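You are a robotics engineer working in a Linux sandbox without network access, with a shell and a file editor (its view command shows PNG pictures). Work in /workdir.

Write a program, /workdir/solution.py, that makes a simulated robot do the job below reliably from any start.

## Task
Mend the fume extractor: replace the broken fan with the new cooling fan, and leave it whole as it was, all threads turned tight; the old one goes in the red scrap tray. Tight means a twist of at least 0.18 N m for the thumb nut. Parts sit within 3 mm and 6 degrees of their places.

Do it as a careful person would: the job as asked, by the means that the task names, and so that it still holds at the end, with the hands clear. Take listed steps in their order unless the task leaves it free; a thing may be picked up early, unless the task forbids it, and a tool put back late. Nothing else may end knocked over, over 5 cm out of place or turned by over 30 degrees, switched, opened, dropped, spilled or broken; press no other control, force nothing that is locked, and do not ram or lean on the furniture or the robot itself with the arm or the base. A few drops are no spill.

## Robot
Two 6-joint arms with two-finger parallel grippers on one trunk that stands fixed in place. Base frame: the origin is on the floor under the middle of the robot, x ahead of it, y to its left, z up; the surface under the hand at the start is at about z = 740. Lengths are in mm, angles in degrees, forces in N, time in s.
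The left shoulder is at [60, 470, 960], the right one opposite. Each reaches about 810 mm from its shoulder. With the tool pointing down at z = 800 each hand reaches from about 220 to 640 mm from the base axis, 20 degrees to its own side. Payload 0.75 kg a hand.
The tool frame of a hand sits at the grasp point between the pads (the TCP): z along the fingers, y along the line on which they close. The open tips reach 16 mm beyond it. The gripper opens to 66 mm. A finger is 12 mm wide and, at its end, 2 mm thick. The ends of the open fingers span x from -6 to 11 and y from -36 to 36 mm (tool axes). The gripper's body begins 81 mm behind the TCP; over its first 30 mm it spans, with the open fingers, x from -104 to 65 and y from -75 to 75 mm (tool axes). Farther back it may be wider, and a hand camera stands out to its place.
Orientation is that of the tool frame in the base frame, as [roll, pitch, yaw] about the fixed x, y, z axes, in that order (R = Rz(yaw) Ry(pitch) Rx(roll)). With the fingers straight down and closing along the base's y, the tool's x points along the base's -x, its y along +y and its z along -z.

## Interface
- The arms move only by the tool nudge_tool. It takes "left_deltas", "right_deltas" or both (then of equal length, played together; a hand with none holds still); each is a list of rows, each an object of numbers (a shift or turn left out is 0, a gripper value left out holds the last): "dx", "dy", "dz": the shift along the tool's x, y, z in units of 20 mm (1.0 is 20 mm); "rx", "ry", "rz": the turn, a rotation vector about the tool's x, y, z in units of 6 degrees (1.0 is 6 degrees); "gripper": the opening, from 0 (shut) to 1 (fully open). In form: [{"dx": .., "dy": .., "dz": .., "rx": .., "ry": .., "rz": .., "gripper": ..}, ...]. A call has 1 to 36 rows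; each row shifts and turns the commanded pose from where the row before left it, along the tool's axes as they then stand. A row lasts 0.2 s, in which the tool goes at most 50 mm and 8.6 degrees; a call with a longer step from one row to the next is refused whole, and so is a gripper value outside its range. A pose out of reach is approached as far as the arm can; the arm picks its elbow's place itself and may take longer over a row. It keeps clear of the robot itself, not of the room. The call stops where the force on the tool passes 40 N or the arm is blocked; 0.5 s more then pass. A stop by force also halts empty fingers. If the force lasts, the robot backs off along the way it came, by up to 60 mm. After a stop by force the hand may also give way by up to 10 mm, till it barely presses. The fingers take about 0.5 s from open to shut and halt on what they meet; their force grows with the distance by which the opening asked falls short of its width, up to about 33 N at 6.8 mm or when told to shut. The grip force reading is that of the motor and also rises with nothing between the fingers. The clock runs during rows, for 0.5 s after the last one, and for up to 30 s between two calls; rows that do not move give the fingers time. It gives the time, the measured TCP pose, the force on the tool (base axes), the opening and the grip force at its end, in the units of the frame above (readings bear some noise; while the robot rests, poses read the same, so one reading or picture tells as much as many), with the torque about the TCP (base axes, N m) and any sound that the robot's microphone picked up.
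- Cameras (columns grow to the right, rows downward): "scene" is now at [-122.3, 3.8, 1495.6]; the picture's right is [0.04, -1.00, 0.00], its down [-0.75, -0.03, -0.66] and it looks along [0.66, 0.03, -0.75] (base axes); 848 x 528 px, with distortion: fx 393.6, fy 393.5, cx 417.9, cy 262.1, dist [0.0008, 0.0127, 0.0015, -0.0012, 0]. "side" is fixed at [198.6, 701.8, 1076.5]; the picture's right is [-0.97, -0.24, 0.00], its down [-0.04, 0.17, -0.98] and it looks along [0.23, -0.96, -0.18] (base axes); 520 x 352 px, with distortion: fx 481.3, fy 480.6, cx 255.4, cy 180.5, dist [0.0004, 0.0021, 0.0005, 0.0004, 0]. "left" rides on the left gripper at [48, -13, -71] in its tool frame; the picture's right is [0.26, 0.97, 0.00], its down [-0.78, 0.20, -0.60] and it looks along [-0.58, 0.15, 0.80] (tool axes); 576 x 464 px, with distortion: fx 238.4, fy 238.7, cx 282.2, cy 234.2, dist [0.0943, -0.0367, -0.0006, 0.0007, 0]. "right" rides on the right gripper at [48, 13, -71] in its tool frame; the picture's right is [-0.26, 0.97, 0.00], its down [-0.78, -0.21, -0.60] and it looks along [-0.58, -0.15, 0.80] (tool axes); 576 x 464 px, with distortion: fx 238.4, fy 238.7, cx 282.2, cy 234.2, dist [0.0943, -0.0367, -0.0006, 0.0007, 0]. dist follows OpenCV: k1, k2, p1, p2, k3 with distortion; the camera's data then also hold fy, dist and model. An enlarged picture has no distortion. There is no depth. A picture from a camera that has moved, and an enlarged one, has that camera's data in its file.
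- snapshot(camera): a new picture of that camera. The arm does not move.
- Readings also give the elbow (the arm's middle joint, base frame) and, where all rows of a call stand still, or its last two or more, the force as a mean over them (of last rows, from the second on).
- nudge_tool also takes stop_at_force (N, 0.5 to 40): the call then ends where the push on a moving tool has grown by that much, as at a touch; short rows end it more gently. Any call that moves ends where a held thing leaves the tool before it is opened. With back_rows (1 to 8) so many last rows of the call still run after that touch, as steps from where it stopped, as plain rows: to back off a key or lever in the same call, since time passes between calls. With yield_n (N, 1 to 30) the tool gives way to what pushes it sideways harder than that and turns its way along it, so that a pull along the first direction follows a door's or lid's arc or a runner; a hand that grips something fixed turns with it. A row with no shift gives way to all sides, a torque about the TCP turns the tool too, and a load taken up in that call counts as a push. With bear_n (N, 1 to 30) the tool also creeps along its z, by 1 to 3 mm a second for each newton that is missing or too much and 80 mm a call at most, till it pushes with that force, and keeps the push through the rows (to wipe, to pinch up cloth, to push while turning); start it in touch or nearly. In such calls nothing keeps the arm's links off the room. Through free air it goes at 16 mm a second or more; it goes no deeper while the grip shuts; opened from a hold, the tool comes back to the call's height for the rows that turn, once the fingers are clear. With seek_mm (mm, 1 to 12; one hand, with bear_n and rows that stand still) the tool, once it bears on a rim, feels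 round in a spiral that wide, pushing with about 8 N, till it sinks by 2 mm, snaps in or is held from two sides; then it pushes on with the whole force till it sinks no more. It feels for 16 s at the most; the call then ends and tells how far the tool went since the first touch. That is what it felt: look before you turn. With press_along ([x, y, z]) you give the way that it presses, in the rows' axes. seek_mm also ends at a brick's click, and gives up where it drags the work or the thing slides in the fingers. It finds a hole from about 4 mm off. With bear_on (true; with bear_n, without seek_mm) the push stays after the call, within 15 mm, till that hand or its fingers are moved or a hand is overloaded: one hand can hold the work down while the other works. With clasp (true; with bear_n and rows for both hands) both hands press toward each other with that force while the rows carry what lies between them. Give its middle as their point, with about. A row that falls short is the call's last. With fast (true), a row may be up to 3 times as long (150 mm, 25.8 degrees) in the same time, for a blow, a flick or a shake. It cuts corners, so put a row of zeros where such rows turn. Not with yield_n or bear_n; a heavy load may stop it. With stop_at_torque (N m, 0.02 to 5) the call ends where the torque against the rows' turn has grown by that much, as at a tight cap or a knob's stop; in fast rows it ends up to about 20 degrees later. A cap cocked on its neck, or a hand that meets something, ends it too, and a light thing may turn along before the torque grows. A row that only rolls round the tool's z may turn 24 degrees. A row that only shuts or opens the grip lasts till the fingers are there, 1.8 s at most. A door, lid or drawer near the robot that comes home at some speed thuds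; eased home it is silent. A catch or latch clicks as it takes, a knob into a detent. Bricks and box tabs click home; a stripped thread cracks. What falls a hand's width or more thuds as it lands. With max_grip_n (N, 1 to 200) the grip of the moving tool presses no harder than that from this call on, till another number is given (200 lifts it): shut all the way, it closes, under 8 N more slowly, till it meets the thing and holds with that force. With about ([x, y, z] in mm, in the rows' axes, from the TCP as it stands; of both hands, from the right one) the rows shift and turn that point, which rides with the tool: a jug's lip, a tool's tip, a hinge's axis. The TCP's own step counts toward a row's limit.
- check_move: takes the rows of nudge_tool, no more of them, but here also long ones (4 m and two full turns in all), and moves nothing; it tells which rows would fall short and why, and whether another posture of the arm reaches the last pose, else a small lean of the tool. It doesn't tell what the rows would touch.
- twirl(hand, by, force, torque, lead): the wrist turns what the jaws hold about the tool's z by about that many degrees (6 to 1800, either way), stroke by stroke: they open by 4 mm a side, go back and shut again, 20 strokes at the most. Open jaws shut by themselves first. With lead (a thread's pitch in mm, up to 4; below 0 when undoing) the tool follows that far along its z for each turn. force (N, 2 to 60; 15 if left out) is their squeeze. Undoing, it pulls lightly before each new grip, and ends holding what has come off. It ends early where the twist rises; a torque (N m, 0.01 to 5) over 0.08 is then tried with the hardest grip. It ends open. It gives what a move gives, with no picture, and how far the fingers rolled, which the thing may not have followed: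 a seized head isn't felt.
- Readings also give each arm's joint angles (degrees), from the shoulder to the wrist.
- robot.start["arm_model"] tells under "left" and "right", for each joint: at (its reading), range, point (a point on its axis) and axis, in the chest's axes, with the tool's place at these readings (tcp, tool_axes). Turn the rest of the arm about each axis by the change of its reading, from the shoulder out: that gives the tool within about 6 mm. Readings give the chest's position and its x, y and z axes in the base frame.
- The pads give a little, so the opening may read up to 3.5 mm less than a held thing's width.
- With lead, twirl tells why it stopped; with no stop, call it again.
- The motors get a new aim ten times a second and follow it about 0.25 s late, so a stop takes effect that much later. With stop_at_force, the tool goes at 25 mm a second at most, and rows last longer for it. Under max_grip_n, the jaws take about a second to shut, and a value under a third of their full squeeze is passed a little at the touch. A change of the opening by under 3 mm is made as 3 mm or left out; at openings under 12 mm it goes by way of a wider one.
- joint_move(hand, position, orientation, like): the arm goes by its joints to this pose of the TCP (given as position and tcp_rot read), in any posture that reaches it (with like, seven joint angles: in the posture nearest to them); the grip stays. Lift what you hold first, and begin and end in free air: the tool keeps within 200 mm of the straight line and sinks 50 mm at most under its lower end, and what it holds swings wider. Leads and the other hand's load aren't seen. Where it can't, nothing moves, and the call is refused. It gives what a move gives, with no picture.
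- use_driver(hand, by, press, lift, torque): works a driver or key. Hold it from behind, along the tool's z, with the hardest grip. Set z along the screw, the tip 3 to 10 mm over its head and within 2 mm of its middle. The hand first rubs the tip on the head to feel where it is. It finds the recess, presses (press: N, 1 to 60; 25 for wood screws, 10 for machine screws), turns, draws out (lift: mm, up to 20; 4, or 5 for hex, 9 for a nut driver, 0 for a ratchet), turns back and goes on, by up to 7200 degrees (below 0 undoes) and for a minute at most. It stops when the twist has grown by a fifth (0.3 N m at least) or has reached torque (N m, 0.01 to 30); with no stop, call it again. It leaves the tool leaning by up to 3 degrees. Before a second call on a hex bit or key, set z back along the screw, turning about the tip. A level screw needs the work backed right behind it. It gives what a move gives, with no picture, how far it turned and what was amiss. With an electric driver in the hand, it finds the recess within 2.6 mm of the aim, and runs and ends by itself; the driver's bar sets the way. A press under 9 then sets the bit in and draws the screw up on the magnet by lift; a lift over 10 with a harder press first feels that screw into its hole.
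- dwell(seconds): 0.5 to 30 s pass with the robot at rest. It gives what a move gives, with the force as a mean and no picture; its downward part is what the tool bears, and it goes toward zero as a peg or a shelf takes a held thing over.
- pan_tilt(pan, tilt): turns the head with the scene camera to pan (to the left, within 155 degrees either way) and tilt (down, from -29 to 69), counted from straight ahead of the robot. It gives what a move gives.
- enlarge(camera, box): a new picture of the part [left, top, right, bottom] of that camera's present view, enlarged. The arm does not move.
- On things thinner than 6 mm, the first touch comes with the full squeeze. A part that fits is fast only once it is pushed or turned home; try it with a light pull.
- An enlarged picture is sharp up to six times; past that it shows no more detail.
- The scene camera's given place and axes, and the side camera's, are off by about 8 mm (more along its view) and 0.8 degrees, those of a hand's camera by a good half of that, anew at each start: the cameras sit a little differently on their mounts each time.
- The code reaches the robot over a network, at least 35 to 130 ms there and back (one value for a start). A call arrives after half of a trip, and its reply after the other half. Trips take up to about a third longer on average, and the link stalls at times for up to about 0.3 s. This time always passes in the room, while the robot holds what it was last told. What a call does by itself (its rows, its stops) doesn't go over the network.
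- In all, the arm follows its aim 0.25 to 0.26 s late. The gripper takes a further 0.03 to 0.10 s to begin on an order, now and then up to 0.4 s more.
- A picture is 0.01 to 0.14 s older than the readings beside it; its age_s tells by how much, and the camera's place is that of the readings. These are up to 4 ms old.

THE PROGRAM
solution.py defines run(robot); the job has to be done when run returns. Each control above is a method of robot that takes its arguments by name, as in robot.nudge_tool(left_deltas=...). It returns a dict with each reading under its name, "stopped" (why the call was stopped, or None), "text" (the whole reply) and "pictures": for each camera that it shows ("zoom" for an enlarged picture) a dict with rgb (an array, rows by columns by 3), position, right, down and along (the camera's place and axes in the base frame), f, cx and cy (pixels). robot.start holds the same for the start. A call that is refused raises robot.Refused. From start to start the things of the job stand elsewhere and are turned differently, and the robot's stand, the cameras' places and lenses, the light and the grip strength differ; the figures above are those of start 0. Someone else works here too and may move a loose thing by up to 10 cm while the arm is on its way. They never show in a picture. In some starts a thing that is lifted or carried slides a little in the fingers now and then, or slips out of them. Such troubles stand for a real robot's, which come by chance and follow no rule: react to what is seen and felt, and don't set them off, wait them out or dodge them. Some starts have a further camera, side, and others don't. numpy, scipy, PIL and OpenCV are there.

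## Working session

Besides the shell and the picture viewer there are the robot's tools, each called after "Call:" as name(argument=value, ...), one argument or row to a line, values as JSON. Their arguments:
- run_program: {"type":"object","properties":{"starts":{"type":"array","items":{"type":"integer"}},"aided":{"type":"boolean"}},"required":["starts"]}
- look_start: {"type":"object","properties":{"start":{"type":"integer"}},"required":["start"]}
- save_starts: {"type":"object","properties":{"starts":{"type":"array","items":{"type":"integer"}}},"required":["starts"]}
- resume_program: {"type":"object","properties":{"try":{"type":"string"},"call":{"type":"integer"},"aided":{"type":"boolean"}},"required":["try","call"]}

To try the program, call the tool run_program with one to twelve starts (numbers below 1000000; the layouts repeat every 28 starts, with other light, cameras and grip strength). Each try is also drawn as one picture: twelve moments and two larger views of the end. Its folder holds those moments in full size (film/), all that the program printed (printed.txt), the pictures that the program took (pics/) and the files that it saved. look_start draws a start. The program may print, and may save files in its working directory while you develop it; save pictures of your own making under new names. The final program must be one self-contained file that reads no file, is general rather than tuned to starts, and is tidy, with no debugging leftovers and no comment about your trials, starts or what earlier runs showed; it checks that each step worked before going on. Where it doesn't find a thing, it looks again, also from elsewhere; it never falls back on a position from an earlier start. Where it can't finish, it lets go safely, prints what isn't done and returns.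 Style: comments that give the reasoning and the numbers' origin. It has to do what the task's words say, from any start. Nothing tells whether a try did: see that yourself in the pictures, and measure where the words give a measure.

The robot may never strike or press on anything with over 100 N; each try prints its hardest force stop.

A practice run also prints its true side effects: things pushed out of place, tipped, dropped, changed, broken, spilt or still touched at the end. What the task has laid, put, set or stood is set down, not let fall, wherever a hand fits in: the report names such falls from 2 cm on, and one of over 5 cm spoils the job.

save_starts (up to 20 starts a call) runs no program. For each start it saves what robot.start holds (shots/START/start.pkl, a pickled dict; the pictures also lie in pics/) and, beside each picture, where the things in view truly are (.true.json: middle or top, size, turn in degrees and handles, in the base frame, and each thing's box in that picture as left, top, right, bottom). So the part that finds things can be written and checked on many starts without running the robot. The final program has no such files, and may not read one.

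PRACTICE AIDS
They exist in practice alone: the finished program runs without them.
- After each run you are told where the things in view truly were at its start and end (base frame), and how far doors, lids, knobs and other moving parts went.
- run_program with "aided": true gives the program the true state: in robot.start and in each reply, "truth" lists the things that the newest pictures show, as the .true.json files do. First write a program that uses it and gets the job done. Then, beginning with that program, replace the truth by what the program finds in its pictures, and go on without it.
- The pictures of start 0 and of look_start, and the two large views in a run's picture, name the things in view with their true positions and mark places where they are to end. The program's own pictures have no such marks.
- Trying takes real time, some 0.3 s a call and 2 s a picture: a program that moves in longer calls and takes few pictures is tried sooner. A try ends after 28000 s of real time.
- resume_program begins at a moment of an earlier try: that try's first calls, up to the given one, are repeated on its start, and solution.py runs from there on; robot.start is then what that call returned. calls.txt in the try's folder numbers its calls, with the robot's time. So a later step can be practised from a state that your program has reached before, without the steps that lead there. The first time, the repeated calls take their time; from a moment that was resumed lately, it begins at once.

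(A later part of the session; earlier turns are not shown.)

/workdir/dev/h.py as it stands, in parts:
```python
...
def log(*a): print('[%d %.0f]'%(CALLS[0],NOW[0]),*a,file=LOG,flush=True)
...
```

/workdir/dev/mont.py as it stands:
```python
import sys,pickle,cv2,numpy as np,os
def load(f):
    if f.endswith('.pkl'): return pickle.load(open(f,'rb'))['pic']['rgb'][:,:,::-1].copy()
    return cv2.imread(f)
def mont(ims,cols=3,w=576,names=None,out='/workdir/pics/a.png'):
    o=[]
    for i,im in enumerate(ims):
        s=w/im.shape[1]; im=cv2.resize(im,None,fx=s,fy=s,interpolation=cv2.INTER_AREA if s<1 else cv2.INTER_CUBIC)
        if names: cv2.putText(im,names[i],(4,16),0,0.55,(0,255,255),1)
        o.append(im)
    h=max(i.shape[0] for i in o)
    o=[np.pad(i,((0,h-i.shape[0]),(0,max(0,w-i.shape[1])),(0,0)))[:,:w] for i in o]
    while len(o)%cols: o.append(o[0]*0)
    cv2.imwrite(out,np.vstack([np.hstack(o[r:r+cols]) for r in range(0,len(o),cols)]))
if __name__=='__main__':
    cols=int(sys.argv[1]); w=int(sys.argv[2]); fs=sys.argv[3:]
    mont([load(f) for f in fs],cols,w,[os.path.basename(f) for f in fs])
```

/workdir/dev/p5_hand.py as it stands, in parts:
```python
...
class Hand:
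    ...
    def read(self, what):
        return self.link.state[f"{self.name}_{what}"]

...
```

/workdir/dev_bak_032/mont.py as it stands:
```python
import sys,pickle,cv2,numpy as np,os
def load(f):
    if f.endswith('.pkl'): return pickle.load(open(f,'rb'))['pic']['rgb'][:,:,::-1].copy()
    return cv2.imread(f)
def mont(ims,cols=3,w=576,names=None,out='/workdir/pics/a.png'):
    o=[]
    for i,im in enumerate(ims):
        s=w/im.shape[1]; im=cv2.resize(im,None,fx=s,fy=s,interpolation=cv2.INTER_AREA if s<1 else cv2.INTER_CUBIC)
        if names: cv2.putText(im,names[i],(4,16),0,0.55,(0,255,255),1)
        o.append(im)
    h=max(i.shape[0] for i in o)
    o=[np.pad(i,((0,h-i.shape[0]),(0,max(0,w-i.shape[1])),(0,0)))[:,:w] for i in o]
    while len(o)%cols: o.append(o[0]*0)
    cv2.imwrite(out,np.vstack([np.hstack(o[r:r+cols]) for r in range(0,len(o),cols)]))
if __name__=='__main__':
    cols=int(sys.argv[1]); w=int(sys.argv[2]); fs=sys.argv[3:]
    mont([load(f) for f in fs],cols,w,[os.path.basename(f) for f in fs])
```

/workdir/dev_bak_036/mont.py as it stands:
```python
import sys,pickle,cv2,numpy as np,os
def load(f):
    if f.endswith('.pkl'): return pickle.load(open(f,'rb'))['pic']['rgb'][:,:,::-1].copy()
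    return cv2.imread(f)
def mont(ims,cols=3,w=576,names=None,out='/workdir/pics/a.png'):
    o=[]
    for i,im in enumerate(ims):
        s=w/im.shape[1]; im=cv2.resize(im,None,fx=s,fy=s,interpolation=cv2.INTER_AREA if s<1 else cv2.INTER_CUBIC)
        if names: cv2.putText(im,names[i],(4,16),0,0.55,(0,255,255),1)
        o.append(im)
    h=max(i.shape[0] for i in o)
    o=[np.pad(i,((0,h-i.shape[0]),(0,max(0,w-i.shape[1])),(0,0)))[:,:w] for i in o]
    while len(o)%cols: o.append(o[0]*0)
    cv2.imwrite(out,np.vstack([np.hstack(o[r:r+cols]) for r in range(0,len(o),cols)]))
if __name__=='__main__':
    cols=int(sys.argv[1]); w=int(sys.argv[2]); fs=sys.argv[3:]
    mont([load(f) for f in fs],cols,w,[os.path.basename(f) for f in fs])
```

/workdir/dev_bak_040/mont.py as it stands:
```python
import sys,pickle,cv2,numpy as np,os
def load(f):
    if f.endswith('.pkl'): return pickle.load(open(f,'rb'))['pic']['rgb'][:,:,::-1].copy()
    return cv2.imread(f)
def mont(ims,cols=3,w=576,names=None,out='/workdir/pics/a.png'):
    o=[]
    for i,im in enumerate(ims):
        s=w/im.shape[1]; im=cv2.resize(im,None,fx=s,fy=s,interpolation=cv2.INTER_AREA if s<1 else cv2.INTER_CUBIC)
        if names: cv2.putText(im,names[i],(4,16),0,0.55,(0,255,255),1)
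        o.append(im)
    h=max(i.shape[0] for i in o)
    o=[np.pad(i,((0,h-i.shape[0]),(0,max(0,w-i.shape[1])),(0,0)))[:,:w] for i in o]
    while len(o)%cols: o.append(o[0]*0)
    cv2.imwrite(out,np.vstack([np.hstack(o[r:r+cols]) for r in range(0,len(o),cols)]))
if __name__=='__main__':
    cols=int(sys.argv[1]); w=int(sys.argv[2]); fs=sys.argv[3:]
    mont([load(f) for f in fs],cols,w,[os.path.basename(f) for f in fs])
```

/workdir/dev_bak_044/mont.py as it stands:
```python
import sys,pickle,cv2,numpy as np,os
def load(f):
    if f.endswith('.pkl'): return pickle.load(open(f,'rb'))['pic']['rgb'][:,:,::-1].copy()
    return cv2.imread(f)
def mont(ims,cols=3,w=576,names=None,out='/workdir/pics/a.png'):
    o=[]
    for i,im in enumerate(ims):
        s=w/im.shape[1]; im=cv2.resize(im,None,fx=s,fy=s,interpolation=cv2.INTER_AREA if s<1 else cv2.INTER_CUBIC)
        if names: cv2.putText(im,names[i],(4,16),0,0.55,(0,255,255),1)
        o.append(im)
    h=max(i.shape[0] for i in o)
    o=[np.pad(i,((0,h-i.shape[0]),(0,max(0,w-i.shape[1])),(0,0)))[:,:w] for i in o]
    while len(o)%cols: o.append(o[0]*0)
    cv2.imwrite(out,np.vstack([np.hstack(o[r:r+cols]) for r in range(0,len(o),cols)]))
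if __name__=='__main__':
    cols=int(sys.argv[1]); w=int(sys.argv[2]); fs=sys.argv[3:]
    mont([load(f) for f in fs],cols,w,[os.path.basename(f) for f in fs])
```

```bash
cd /workdir/dev; cat pic.py; python3 pic.py 2 700 048_start5:226 048_start5:232 048_start5:235 048_start5:237; cat p4_*.py
```

```text
# pic.py cols width run:call ...  -> montage of the pictures taken at these calls
import sys,glob,re
from mont import *
ims=[];names=[]
for a in sys.argv[3:]:
    run,call=a.split(':'); k=0; found=None
    for l in open('/workdir/runs/%s/calls.txt'%run):
        w=l.split()
        if len(w)>3 and w[3] in('snapshot','enlarge'):
            k+=1
            if int(w[0])>=int(call): found=k; break
    f=[x for x in sorted(glob.glob('/workdir/runs/%s/pics/*.png'%run),key=lambda x:int(x.split('/')[-1].split('_')[0])) if '/000_' not in x][found-1]
    ims.append(load(f)); names.append(a+' '+f.split('/')[-1])
mont(ims,int(sys.argv[1]),int(sys.argv[2]),names)


# ----------------------------------------------------------------------------------------------
# The things. Sizes were measured in close pictures. Each frame has its origin under the middle
# of the thing, z up, and x along its length.
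# ----------------------------------------------------------------------------------------------

BOARD_Z = 748.0  # the bench at 740 and the 8 mm parts board on it
DECK_Z = 40.0  # top of the extractor's base, where the fans and the shroud stand
STACK_H = 47.0  # shroud 24, filter 13, grille 10
STUD_X, STUD_TOP = 65.0, 99.0
FAN_X, FAN_H = 25.5, 20.0
SIDES = (-1, 1)
SQUARE = ((1, 1), (-1, 1), (-1, -1), (1, -1))
NUT_H, NUT_R = 14.0, 12.5
TRAY_FLOOR = 4.0
BOARD_HALF = np.array([320.0, 150.0])
TIP = 16.0  # the fingertips reach this far beyond the TCP
PAD = np.array([2.5, 0.0, 9.0])  # the middle of the patch where a finger touches, in the tool frame


def make_base():
    shape = Shape()
    # a 180 x 84 mm box with edges rounded to 4 mm
    for z in (36.0, 5.0):
        for s in (-1, 1):
            shape.rod((-86, 38 * s, z), (86, 38 * s, z), 4, BLUE, 4, 0.15 if z > 20 else 0.7)
            shape.rod((86 * s, -38, z), (86 * s, 38, z), 4, BLUE, 4, 0.15 if z > 20 else 0.7)
    corners = [(86 * sx, 38 * sy, z) for sx in (-1, 1) for sy in (-1, 1) for z in (5.0, 36.0)]
    for low, high in zip(corners[::2], corners[1::2]):
        shape.rod(low, high, 4, BLUE, 4, 0.15)
    shape.block(90, 42, 4, 0, DECK_Z)
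    ways = unit([w for w in np.ndindex(3, 3, 3) if w != (1, 1, 1)] - np.ones(3))
    shape.blocks[0] = np.c_[ways, np.max(ways @ np.transpose(corners), 1) + 3.9]
    for side in SIDES:
        shape.circle(21.5, DECK_Z, DULL, centre=(side * FAN_X, 0))  # the vent under a fan
        shape.block(3, 3, 3, DECK_Z, STUD_TOP, centre=(side * STUD_X, 0))
    return shape


def make_layer(height, contrast, side="top"):
    """What shroud, filter and grille have in common: the outline, and the holes for the studs."""
    shape = Shape()
    shape.ring(76, 29, 5.7, height, contrast, side, slack=0.15)
    for s in SIDES:
        shape.circle(3.35, height, DARK, centre=(s * STUD_X, 0), step=1.8)
    shape.block(76, 29, 5.7, 0, height)
    return shape


def make_shroud():
    shape = make_layer(24, WARM, "rim")
    shape.ring(76, 29, 5.7, 0, WARM, "above", slack=0.15)
    for side in SIDES:
        shape.circle(22.25, 24, DARK, centre=(side * FAN_X, 0))
    return shape


def make_filter():
    shape = make_layer(13, LIGHT)
    shape.ring(53.6, 24.7, 1.5, 13, DARK, slack=0.2)
    return shape


def make_grille(slots=True):
    shape = make_layer(10, BLUE, "rim")
    shape.ring(76, 29, 5.7, 0, BLUE, "above", slack=0.15)
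    add_slots(shape, 10, slots)
    return shape


def add_slots(shape, z, wanted):
    for k in range(12 if wanted else 0):
        shape.ring(2.87, 22.76, 2.87, z, DARK, centre=((k - 5.5) * 8.594, 0), step=6)


def make_stack(slots=True):
    """Shroud, filter and grille, one on the other."""
    shape = Shape()
    shape.ring(76, 29, 5.7, 0, WARM, "above", slack=0.15)
    shape.ring(76, 29, 5.7, 24, WARM, "below")
    shape.ring(76, 29, 5.7, 37, BLUE, "above")
    shape.ring(76, 29, 5.7, STACK_H, BLUE, slack=0.15)
    add_slots(shape, STACK_H, slots)
    shape.block(76, 29, 5.7, 0, STACK_H)
    return shape


def make_nut():
    shape = Shape()
    shape.circle(NUT_R, NUT_H, YELLOW, step=2)
    shape.circle(3.3, NUT_H, DARK, step=1.3)
    shape.rod((0, 0, 4), (0, 0, NUT_H), NUT_R, YELLOW, 2, 0.25)
    shape.block(NUT_R - 0.2, NUT_R - 0.2, NUT_R - 0.2, 3, NUT_H)
    return shape


def make_tumbled_nut():
    """As it looks from any side: a 10 mm disc, with a 4 mm boss under it. The lower half is drawn upside down."""
    upper, lower = Shape(), Shape()
    for half, foot in ((upper, 4), (lower, 0)):
        half.circle(NUT_R, foot + 10, YELLOW, "rim", step=2)
        half.circle(NUT_R, foot, YELLOW, "foot", step=2, slack=0.25)
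        half.circle(3.3, NUT_H, DARK, step=1.0)
    upper.rod((0, 0, 4), (0, 0, NUT_H), NUT_R, YELLOW, 2, 0.25)
    upper.block(NUT_R - 0.2, NUT_R - 0.2, NUT_R - 0.2, 4, NUT_H)
    lower.block(6.8, 6.8, 6.8, 10, NUT_H)
    return upper.joined(lower, turned_over(NUT_H))


def make_tumbled_fan():
    """Its frame alone, which is alike on both faces."""
    half = Shape()
    half.ring(25, 25, 3.5, FAN_H, DULL, "rim", step=3, slack=0.2)
    half.ring(25, 25, 3.5, 0, DULL, "foot", step=3, slack=0.3)
    half.circle(23.05, FAN_H, DARK, step=5)
    for sx, sy in SQUARE:
        half.circle(2.0, FAN_H, DARK, centre=(20 * sx, 20 * sy), step=1.2)
        half.rod((21.5 * sx, 21.5 * sy, FAN_H / 2), (21.5 * sx, 21.5 * sy, FAN_H - 1), 3.5, DULL)
    half.block(25, 25, 3.5, 0, FAN_H)
    return half.joined(half, turned_over(FAN_H))


def make_fan(white=True):
    shape = Shape()
    shape.ring(25, 25, 3.5, FAN_H, DULL, "rim", step=3)
    shape.ring(25, 25, 3.5, FAN_H, DARK, "below", step=3)
    shape.ring(25, 25, 3.5, 0, DARK, "above", step=3, slack=0.3)
    shape.circle(23.05, FAN_H, DARK, step=3)
    for sx, sy in SQUARE:
        shape.circle(2.0, FAN_H, DARK, centre=(20 * sx, 20 * sy), step=1.2)
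        shape.rod((21.5 * sx, 21.5 * sy, 1), (21.5 * sx, 21.5 * sy, FAN_H - 1), 3.5, DULL)
    if white:
        shape.circle(10.25, 18.25, LIGHT, slack=0.2)
    shape.block(25, 25, 3.5, 0, 18.25)
    return shape


def make_tray():
    shape = Shape()
    shape.ring(55, 50, 9, 30, RED, "rim", step=5, slack=0.6)
    shape.ring(54, 49, 9, 0, RED, "above", step=5, slack=1.2)
    for sx, sy in SQUARE:
        shape.rod((46 * sx, 41 * sy, 3), (46 * sx, 41 * sy, 27), 8.7, RED, 5, 1.0)
    shape.block(54, 49, 9, 0, TRAY_FLOOR)
    for s in SIDES:
        shape.block(2, 47, 2, 0, 29.5, centre=(52.5 * s, 0))
        shape.block(52, 2, 2, 0, 29.5, centre=(0, 47.5 * s))
    return shape


def make_board():
    """The parts board, which is less green than the mat; its frame lies in its top face."""
    shape = Shape()
    shape.ring(*BOARD_HALF, 12, 0, RED, "rim", step=12, slack=0.3)
    shape.ring(*BOARD_HALF, 12, -8, RED, "above", step=12, slack=0.5)
    return shape


def make_fingers(gap):
    """The outline of both fingers as their own camera sees it, in the tool frame."""
    shape = Shape()
    for s in (-1, 1):
        def at(x, y, z):
            return np.array([x, s * (gap / 2 + y), z])
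        face = (48, 0, -71)
        shape.line(at(7.9, 3.0, 14), at(12.75, 13.3, -10), (0, -s, 0), face, DARK, 2, 0.05)
        shape.line(at(6.0, -0.08, TIP), at(-0.8, -0.08, TIP), (0, s, -1), face, DARK, 0.6, 0.05)
        shape.line(at(-3.0, 0.12, 14), at(-13.05, 2.86, -14), (1, s, 0), face, DARK, 2, 0.05)
    return shape


def make_jaws(gap):
    """Blocks a little larger than the fingers."""
    shape = Shape()
    for s in SIDES:
        rims = ((TIP + 0.7, -3, 8.3, -0.7, 3), (-14, -14.5, 15, 2, 16.5), (-32, -21, 20, 3.5, 25))
        shape.hull([(x, s * (gap / 2 + y), z) for z, *xy in rims for x in xy[:2] for y in xy[2:]])
        shape.hull([(x, s * (gap / 2 + y), z) for x in (-25, 27) for y in (2, 32) for z in (-32, -81)])
    return shape


def make_gripper():
    """The gripper's body as the robot's data give it, and a housing round its camera."""
    shape = Shape()
    shape.hull([(x, y, z) for x in (-104, 65) for y in (-75, 75) for z in (-81, -230)])
    shape.hull([(x, y, z) for x in (25, 75) for y in (-35, 35) for z in (-52, -110)])
    return shape


def turned_over(height):
    return shift(z=height) @ turn("x", 180)


def nut_seat(side, lift=0.0):
    return shift(side * STUD_X, 0, DECK_Z + STACK_H + lift)


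def fan_seat(side, lift=0.0):
    return shift(side * FAN_X, 0, DECK_Z + lift)


BASE, STACK, PLAIN_STACK, NUT = make_base(), make_stack(), make_stack(False), make_nut()
WHITE_FAN, ANY_FAN, TRAY, BOARD, GRIPPER = make_fan(), make_fan(False), make_tray(), make_board(), make_gripper()
TUMBLED_NUT, TUMBLED_FAN = make_tumbled_nut(), make_tumbled_fan()
```

View /workdir/pics/a.png

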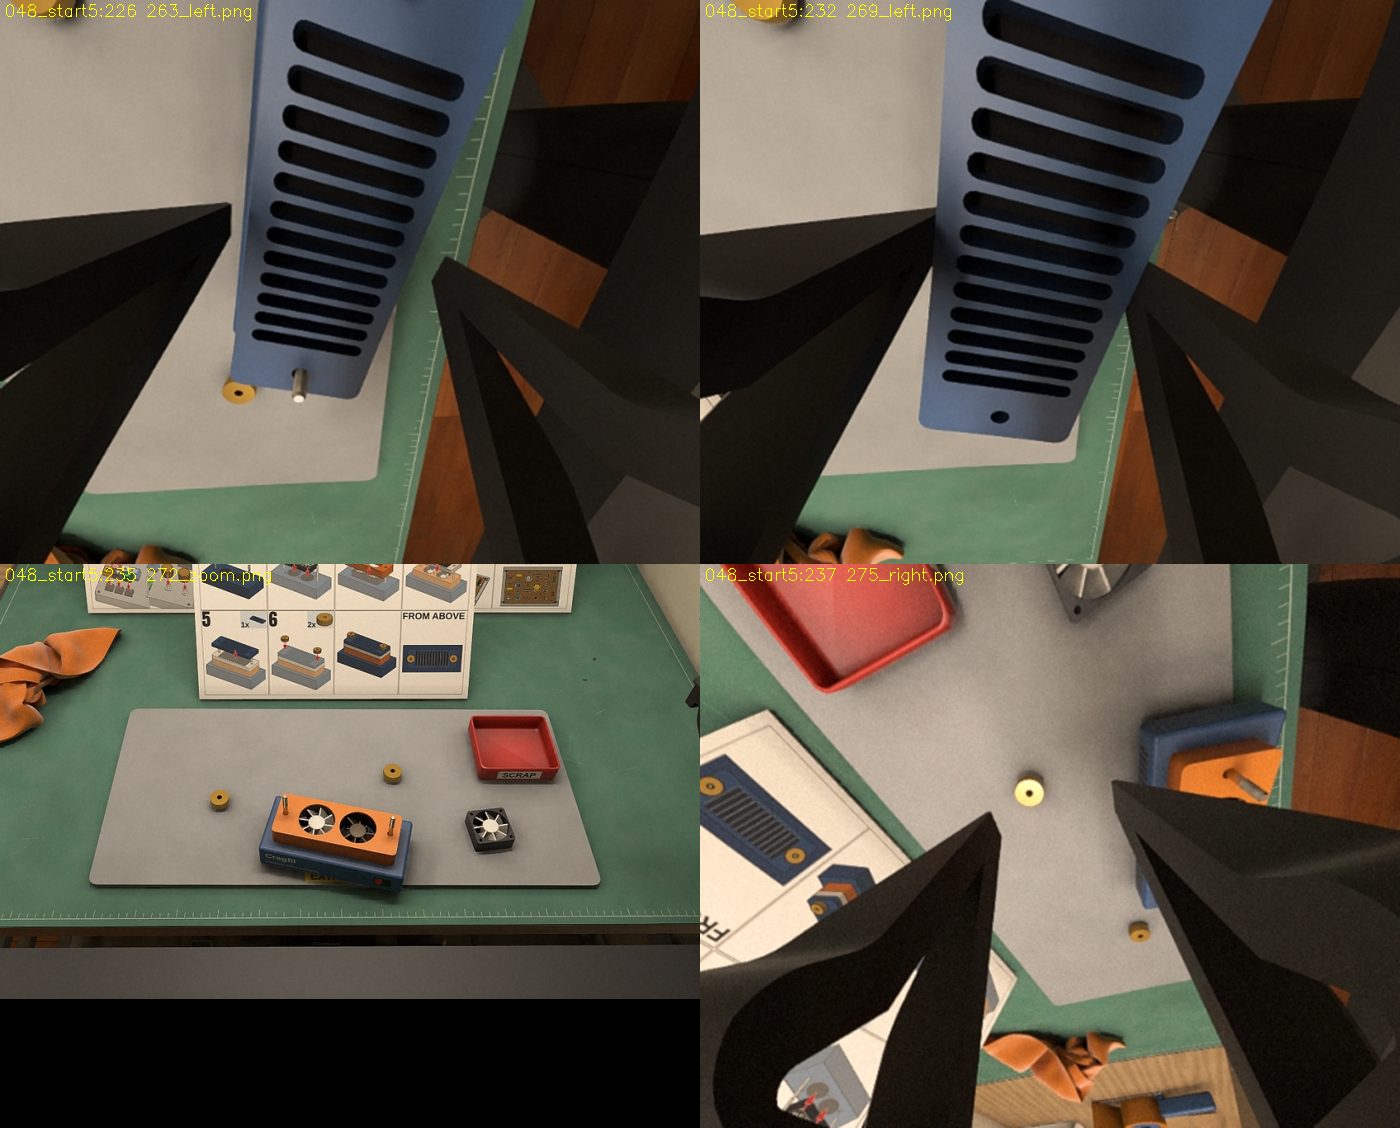

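```bash
cd /workdir/runs; ls | sed 's/_start.*//' | uniq -c | tail -25 | tr '\n' ' '; echo; for f in 03[0-9]_*/printed.txt 04[0-8]_*/printed.txt; do grep -H -i "slipped\|left the tool\|doesn't sit\|thud" $f 2>/dev/null | grep -v "^04[5-8]" | cut -c1-170; done | head -60
```

```text
      1 024       1 025       2 026       3 027       3 028       1 029       1 030       6 031       1 032       1 033       1 034       1 035       6 036      12 037       1 038      12 039      10 040      12 041       1 042       1 043       1 044       1 045       1 046      12 047      12 048 
031_start0/printed.txt:1@18 2@30 3@75 4@121 5@139 6@142 7@162 8@191 9@215   ! 273 ['stopped in row 28 (left hand): the held thing left the tool; the commanded pose is now
031_start0/printed.txt:Trying again, since the left hand was stopped: stopped in row 28 (left hand): the held thing left the tool; the commanded pose is now the measured 
031_start0/printed.txt:  ! 285 ['stopped in row 16 (left hand): the held thing left the tool; the commanded pose is now the measured one']
031_start0/printed.txt:Trying again, since the left hand was stopped: stopped in row 16 (left hand): the held thing left the tool; the commanded pose is now the measured 
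031_start0/printed.txt:  ! 296 ['stopped in row 29 (left hand): the held thing left the tool; the commanded pose is now the measured one']
031_start0/printed.txt:Trying again, since the left hand was stopped: stopped in row 29 (left hand): the held thing left the tool; the commanded pose is now the measured 
031_start0/printed.txt:  ! 307 ['stopped in row 14 (left hand): the held thing left the tool; the commanded pose is now the measured one']
031_start0/printed.txt:Trying again, since the left hand was stopped: stopped in row 14 (left hand): the held thing left the tool; the commanded pose is now the measured 
031_start0/printed.txt:  ! 319 ['stopped in row 19 (left hand): the held thing left the tool; the commanded pose is now the measured one']
031_start0/printed.txt:FAILED 9 screw on the first nut 320 Trouble('the left hand was stopped: stopped in row 19 (left hand): the held thing left the tool; the commanded 
031_start1/printed.txt:1@18 2@31 3@77   ! 108 ['stopped in row 7 (left hand): the held thing left the tool; the commanded pose is now the measured one']
031_start1/printed.txt:Trying again, since the left hand was stopped: stopped in row 7 (left hand): the held thing left the tool; the commanded pose is now the measured o
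031_start1/printed.txt:  ! 379 ['stops so far: 2, the hardest at 40 N', 'stopped in row 12 (left hand): the held thing left the tool; the commanded pose is now the measur
031_start1/printed.txt:Trying again, since the left hand was stopped: stopped in row 12 (left hand): the held thing left the tool; the commanded pose is now the measured 
031_start1/printed.txt:  ! 396 ['stops so far: 2, the hardest at 40 N', 'stopped in row 15 (left hand): the held thing left the tool; the commanded pose is now the measur
031_start1/printed.txt:Trying again, since the left hand was stopped: stopped in row 15 (left hand): the held thing left the tool; the commanded pose is now the measured 
031_start1/printed.txt:  ! 408 ['stops so far: 2, the hardest at 40 N', 'stopped in row 15 (left hand): the held thing left the tool; the commanded pose is now the measur
031_start1/printed.txt:Trying again, since the left hand was stopped: stopped in row 15 (left hand): the held thing left the tool; the commanded pose is now the measured 
031_start1/printed.txt:  ! 419 ['stops so far: 2, the hardest at 40 N', 'stopped in row 8 (left hand): the held thing left the tool; the commanded pose is now the measure
031_start1/printed.txt:Trying again, since the left hand was stopped: stopped in row 8 (left hand): the held thing left the tool; the commanded pose is now the measured o
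031_start1/printed.txt:  ! 435 ['stops so far: 2, the hardest at 40 N', 'stopped in row 8 (left hand): the held thing left the tool; the commanded pose is now the measure
031_start1/printed.txt:FAILED 9 screw on the first nut 436 Trouble('the left hand was stopped: stopped in row 8 (left hand): the held thing left the tool; the commanded p
031_start12/printed.txt:1@18 2@30 3@75 4@130 5@148 6@151 7@169 8@199 9@221   ! 283 ['stopped in row 31 (left hand): the held thing left the tool; the commanded pose is no
031_start12/printed.txt:Trying again, since the left hand was stopped: stopped in row 31 (left hand): the held thing left the tool; the commanded pose is now the measured
031_start20/printed.txt:9@239 Trying again, since the thumb nut doesn't sit in the hand as it did.
031_start20/printed.txt:FAILED 9 screw on the first nut 269 Trouble("the thumb nut doesn't sit in the hand as it did")
036_start3/printed.txt:1@18 2@29 3@66 4@121 5@141 6@144 7@163 8@194 9@240 10@328 Trying again, since the right hand was stopped: stopped in row 6 (right hand): the held t
036_start3/printed.txt:Trying again, since the right hand was stopped: stopped in row 8 (right hand): the held thing left the tool; the commanded pose is now the measured
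036_start7/printed.txt:Trying again, since the right hand was stopped: stopped in row 10 (right hand): the held thing left the tool; the commanded pose is now the measure
036_start7/printed.txt:Trying again, since the right hand was stopped: stopped in row 9 (right hand): the held thing left the tool; the commanded pose is now the measured
036_start7/printed.txt:Trying again, since the right hand was stopped: stopped in row 11 (right hand): the held thing left the tool; the commanded pose is now the measure
036_start7/printed.txt:FAILED 10 screw on the second nut 544 Trouble('the right hand was stopped: stopped in row 16 (right hand): the held thing left the tool; the comman
039_start18/printed.txt:1@18 2@29 3@73 4@118 5@137 6@140 7@158 8@190 9@322 10@459 Trying again, since the right hand was stopped: stopped in row 6 (right hand): the held 
039_start19/printed.txt:1@18 2@29 3@78 4@122 5@141 6@144 7@165 8@203 9@346 10@470 Trying again, since the right hand was stopped: stopped in row 9 (right hand): the held 
039_start23/printed.txt:1@18 2@32 3@80 4@126 5@145 6@148 7@166 8@200 9@328 Trying again, since the left hand was stopped: stopped in row 5 (left hand): the held thing lef
040_start19/printed.txt:1@18 2@34 3@78 4@122 5@143 6@146 7@165 8@196 9@265 10@407 Trying again, since the right hand was stopped: stopped in row 16 (right hand): the held
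041_start19/printed.txt:(219) Try 1 failed, since the left hand was stopped: stopped in row 5 (left hand): the held thing left the tool; the commanded pose is now the mea
041_start33/printed.txt:(117) Try 1 failed, since the left hand was stopped: stopped in row 8 (left hand): the held thing left the tool; the commanded pose is now the mea
041_start37/printed.txt:(68) Try 1 failed, since the right hand was stopped: stopped in row 19 (right hand): the held thing left the tool; the commanded pose is now the m
041_start70/printed.txt:(125) Try 1 failed, since the left hand was stopped: stopped in row 4 (left hand): the held thing left the tool; the commanded pose is now the mea
```

```bash
cd /workdir/runs; for r in 047_start* 048_start*; do python3 - <<EOF
import re
L=open('$r/log.txt').read().split('\n')
last=-99
for l in L:
    m=re.match(r'\[(\d+) ',l)
    if m: c=int(m.group(1))
    if 'SABOTAGE' in l: last=c
    if ('left the tool' in l and 'Trouble' not in l and 'raise' not in l or "Trouble: the" in l and "doesn't sit" in l) and c-last>12: print('$r',c,l[:200])
EOF
done
```

```text
047_start10 90 [90 189]   r 29 [0, 38] [ 411.6 -105.1  862.8] F [0.4 0.5 0.9] Tz 0.02 gap 0.0  ['stopped in row 14 (right hand): the held thing left the tool']
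048_start5 232 <run_path>.Trouble: the cover doesn't sit in the hand as it did
```

```bash
cd /workdir/runs; grep -v "fit \|err \|^ \|^Trace\|^$" 041_start19/log.txt | awk -F'[][ ]' '$2>=208 && $2<=226' | cut -c1-200; cat 041_start19/printed.txt | cut -c1-200; echo; grep -v "fit \|err \|^ \|^Trace\|^$" 039_start23/log.txt | grep -B8 -A3 "left the tool" | cut -c1-180 | head -30
```

```text
[208 390]   r 16  [ 295.7 -411.8  978. ] F [4.8 0.9 0.6] Tz 0.02 gap 61.8  
[209 394]   l 15 [66] [458.3 109.  903.4] F [-6.2  4.9 -0.5] Tz 0.0 gap 65.9  
[210 395]   l 5  [459.1 108.5 859.6] F [ 1.5 -1.1  2.6] Tz -0.02 gap 65.9  
[212 397]   l 6  [458.4 109.5 822.5] F [-0.8  0.1  1.9] Tz 0.0 gap 65.9  
[214 400]   l 10  [458.2 111.  770.9] F [-0.2  0.8  2.4] Tz 0.01 gap 65.9  
[215 401]   l 2 [0] [459.  110.7 771.2] F [ 1.2 -1.6 -0.4] Tz -0.02 gap 57.0  
[215 401] lift left
[216 403]   l 6  [457.4 111.6 782.2] F [-0.3  0.1 -5.3] Tz -0.03 gap 57.0  
[217 403]    load [ 1.2 -0.2 20.3] tilt 0
[217 403]    T shroud[459,120,771]/-90/0 filter[459,120,789]/-90/0 grille[460,120,801]/-90/0
[218 405]   l 19  [455.5 111.3 851.3] F [ 0.6  0.3 -0.4] Tz -0.01 gap 0.0  ['stopped in row 5 (left hand): the held thing left the tool']
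[219 406] Traceback (most recent call last):
[219 406] stand_back
[220 407]   l 2 [38] [455.3 112.2 851.7] F [ 2.6 -2.6 -0.1] Tz 0.01 gap 38.1  
[221 411]   l 17  [304.5 416.5 982.8] F [ 4.7 -0.5 -0.2] Tz -0.01 gap 38.1  
[221 411] survey
[222 411]    choose cover ('left', 'lean 0', [array([466.5, 116.4, 748. ,  88.7]), array([330.4, -25.9, 788. ,  69.3])])
[222 411] grasp left cover
[223 417]   l 14 [66] [452.5 108.5 905. ] F [-3.9  3.1  0.6] Tz -0.03 gap 65.9  
[224 418]   l 5  [453.1 108.2 858.6] F [ 0.8 -0.8  2.7] Tz 0.01 gap 65.9  
[225 418] Traceback (most recent call last):
[225 418] stand_back
[226 423]   l 16  [305.4 416.8 979.8] F [ 5.6 -1.9  0.4] Tz 0.0 gap 65.9  
[226 423] survey
(219) Try 1 failed, since the left hand was stopped: stopped in row 5 (left hand): the held thing left the tool; the commanded pose is now the measured one.
(225) Try 2 failed, since the cover is not where it was.
(230) Try 3 failed, since the cover is not where it was.
(235) Try 4 failed, since the cover is not where it was.
(244) Try 5 failed, since the left hand was stopped: stopped in row 10 (left hand): the force on the tool passed its limit at 42 N (the readings are from after the stop); the commanded pose is now the
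FAILED 8 put the cover back 244 Trouble('5 tries failed')
extractor[330 -26 748  69] scrap[ 344 -366  748  169] cover[486 119 748  86] new[321 -50 788  69] broken[ 345 -367  753   18] sound[339  -2 788  69] thumb[ 428 -145  748   61] thumb[354 158 748 -89]

[331 535]   l 7  [468.7 119.2 824.1] F [ 0.4 -0.3  2.4] Tz -0.01 gap 38.2  
[332 535]    T base[383,4,797]/-63/0 shroud[383,5,800]/-63/0 filter[383,4,818]/-63/0 grille[383,4,830]/-63/0
[333 537]   l 6  [468.6 118.3 787.1] F [2.2 0.1 2. ] Tz -0.04 gap 38.2  
[335 538]   l 2  [467.2 116.8 785.5] F [-0.2 -0.1  1.5] Tz -0.05 gap 38.2  
[336 540]   l 2  [469.2 116.7 784.7] F [ 1.8 -0.8  2.6] Tz 0.0 gap 38.2  
[337 541]   l 4  [469.4 116.3 771.4] F [-3.7  3.3  1.4] Tz 0.03 gap 38.2  
[338 542]   l 2 [0] [469.9 116.8 771.3] F [ 2.2 -0.5  0.4] Tz 0.0 gap 24.1  
[338 542] lift left
[339 544]   l 5  [471.6 115.7 789.6] F [ 1.9 -1.4  0.3] Tz -0.01 gap 0.0  ['stopped in row 5 (left hand): the held thing left the tool']
[340 545] let_go
[341 547]   l 2 [38] [471.7 116.4 789.5] F [ 3.8 -2.5 -0.1] Tz 0.0 gap 37.9  
[342 551]   l 18  [311.3 424.8 979.3] F [ 3.9 -1.  -0.3] Tz 0.03 gap 37.9  
```

```bash
cd /workdir/dev; ls ../runs/048_start0/film | tail -4; for s in 0 3 8 9 2 4; do ls ../runs/048_start$s/pics | grep zoom | tail -1; done; python3 - <<'EOF'
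import glob,sys
sys.argv=['x']
from mont import *
ims=[];names=[]
for s in (0,3,8,9,2,4):
    f=sorted(glob.glob('/workdir/runs/048_start%d/film/*'%s))
    ims.append(load(f[-1])); names.append('%d '%s+f[-1].split('/')[-1])
mont(ims,2,800,names)
EOF
```

```text
08_397s.png
09_551s.png
10_679s.png
11_887s.png
425_zoom.png
215_zoom.png
763_zoom.png
234_zoom.png
346_zoom.png
252_zoom.png
```

View /workdir/pics/a.png

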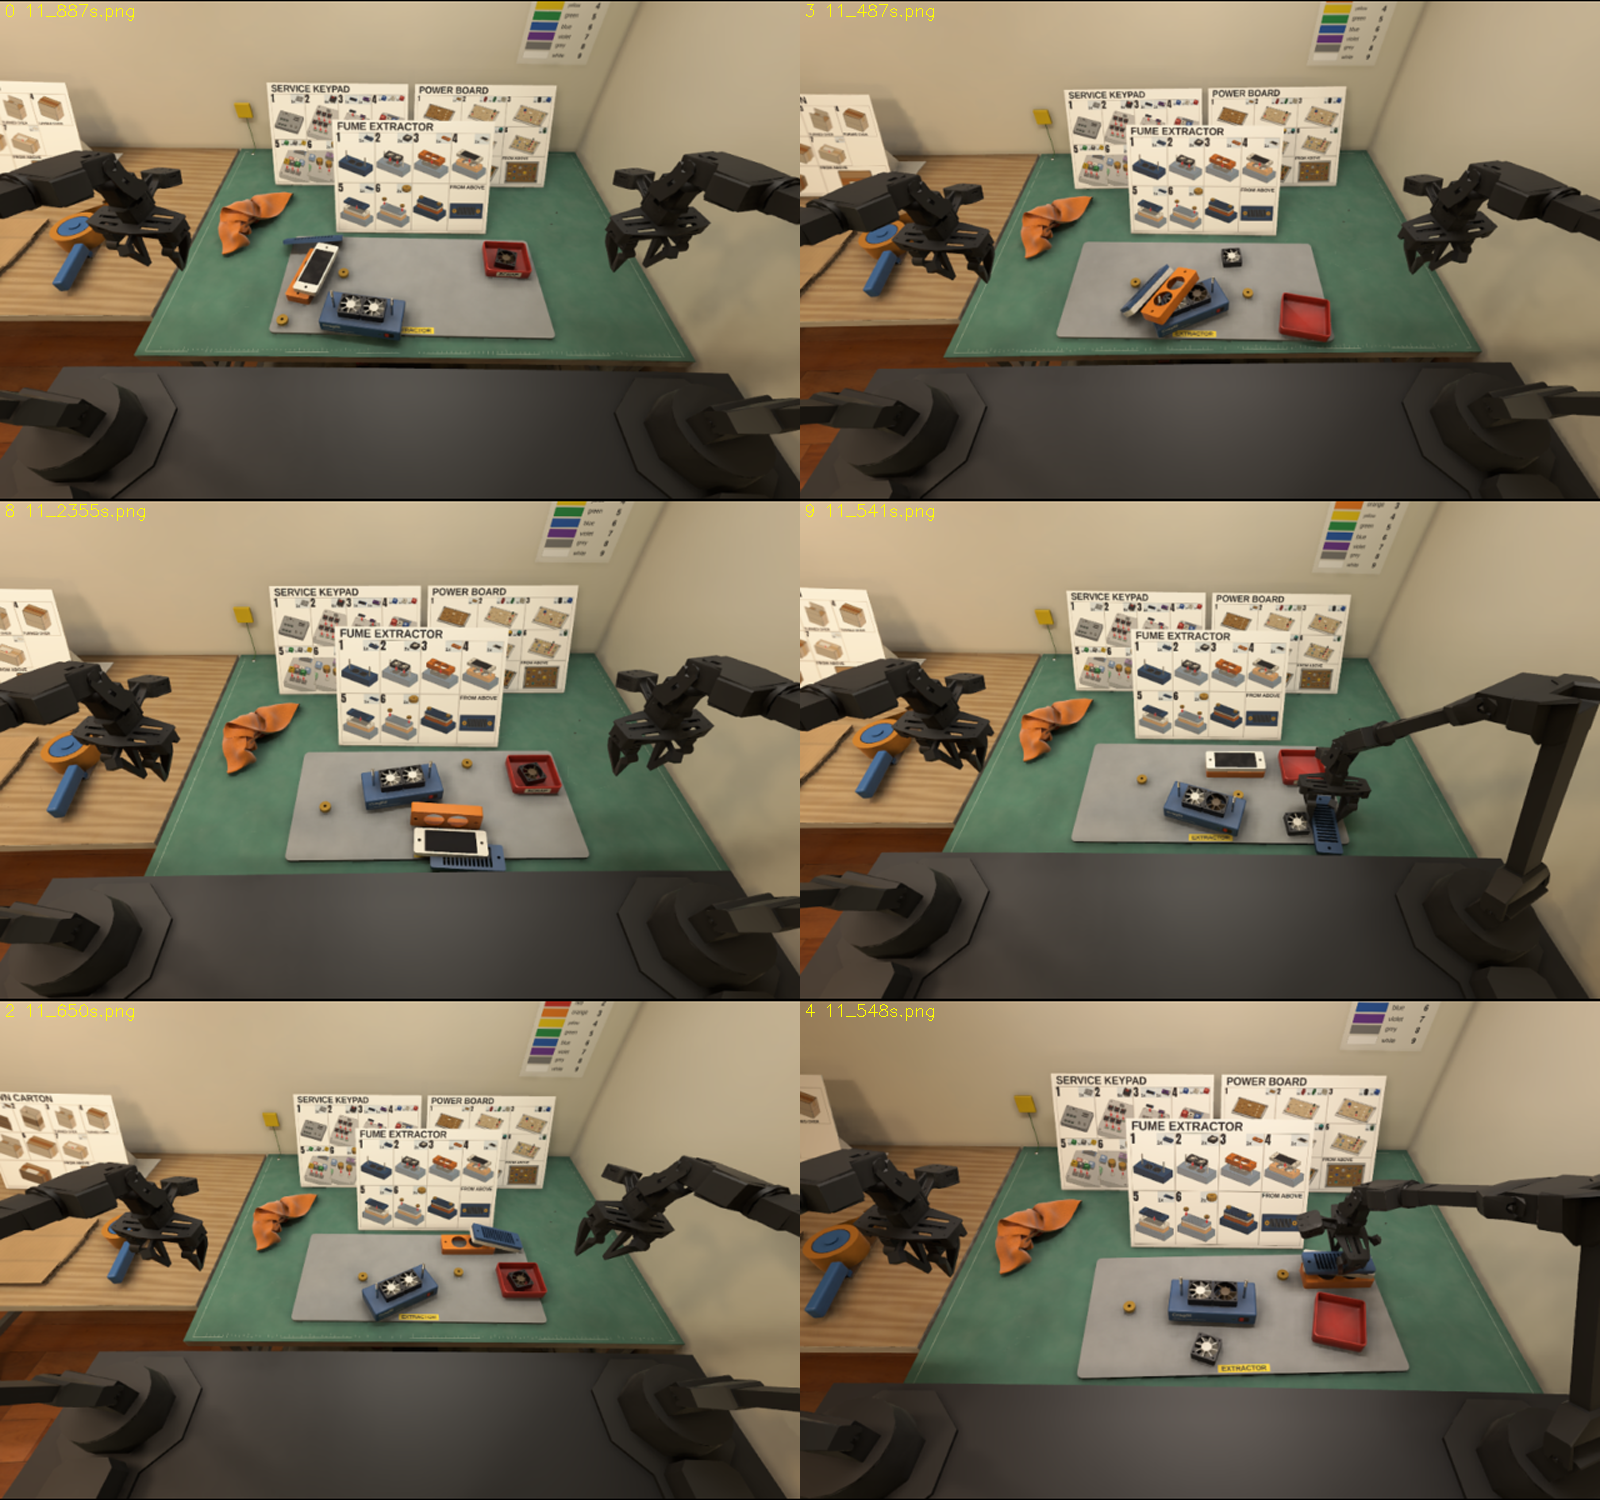

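```bash
cd /workdir/dev; grep " T \|RECO" ../runs/048_start8/log.txt | awk -F'[][ ]' '$2>=250 && $2<=290' | cut -c1-220 | head -24; python3 pic.py 3 600 048_start8:258 048_start8:260 048_start8:265 048_start8:267 048_start8:272 048_start8:274
```

```text
[250 489]    T shroud[337,-184,775]/179/0 filter[337,-183,793]/179/0 grille[337,-183,805]/179/0
[257 504]    T shroud[330,-111,777]/85/90 filter[273,-116,764]/86/180 grille[246,-149,753]/86/180
[259 504]    RECO grille [ 648.7 -182.6  755. ] False [(24, 0.71, 58, 798), (16, 0.62, 17, 858), (12, 0.67, 16, 771)]
[260 504]    RECO grille [ 606.1 -291.2  755. ] False [(48, 0.96, 51, 736), (40, 0.89, 51, 798), (38, 0.81, 47, 744)]
[261 504]    RECO grille [ 377.1 -108.2  738. ] False [(61, 0.18, 13, 808), (52, 0.15, 23, 746), (44, 0.14, 32, 828)]
[265 530]    RECO grille [ 260.3 -147.5  755. ] False [(131, 0.41, 0, 752), (75, 0.21, 45, 854), (64, 0.24, 24, 756)]
[266 530]    RECO grille [ 257.7 -263.5  755. ] False [(36, 0.25, 22, 780), (29, 0.11, 47, 808), (26, 0.16, 12, 768)]
[267 530]    RECO grille [ 377.1 -108.2  738. ] False [(104, 0.27, 23, 876), (78, 0.27, 58, 849), (67, 0.18, 17, 876)]
[271 562]    RECO grille [ 252.2 -143.6  755. ] False [(79, 0.29, 14, 800), (52, 0.16, 7, 819), (44, 0.16, 25, 868)]
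[272 562]    RECO grille [ 253.7 -259.6  755. ] False [(72, 0.2, 39, 817), (62, 0.18, 22, 806), (52, 0.15, 40, 749)]
[273 562]    RECO grille [ 377.1 -108.2  738. ] False [(64, 0.18, 38, 777), (52, 0.16, 17, 828), (50, 0.15, 42, 829)]
[279 600]    RECO grille [ 648.7 -182.6  755. ] False [(109, 0.28, 31, 732), (89, 0.24, 16, 740), (80, 0.23, 46, 814)]
[280 600]    RECO grille [ 648.7 -182.6  755. ] False [(109, 0.28, 31, 732), (93, 0.25, 49, 728), (83, 0.22, 32, 739)]
[284 623]    RECO grille [ 648.2 -142.6  755. ] False [(94, 0.24, 53, 717), (80, 0.23, 39, 825), (72, 0.2, 33, 731)]
[285 623]    RECO grille [ 625.7 -254.9  755. ] False [(86, 0.23, 39, 757), (69, 0.18, 25, 787), (61, 0.18, 11, 760)]
[286 623]    RECO grille [ 648.7 -182.6  755. ] False [(98, 0.25, 54, 720), (79, 0.22, 31, 764), (70, 0.19, 24, 779)]
[290 656]    RECO grille [ 644.5 -162.7  755. ] False [(105, 0.27, 40, 749), (59, 0.15, 41, 743), (49, 0.14, 48, 770)]
```

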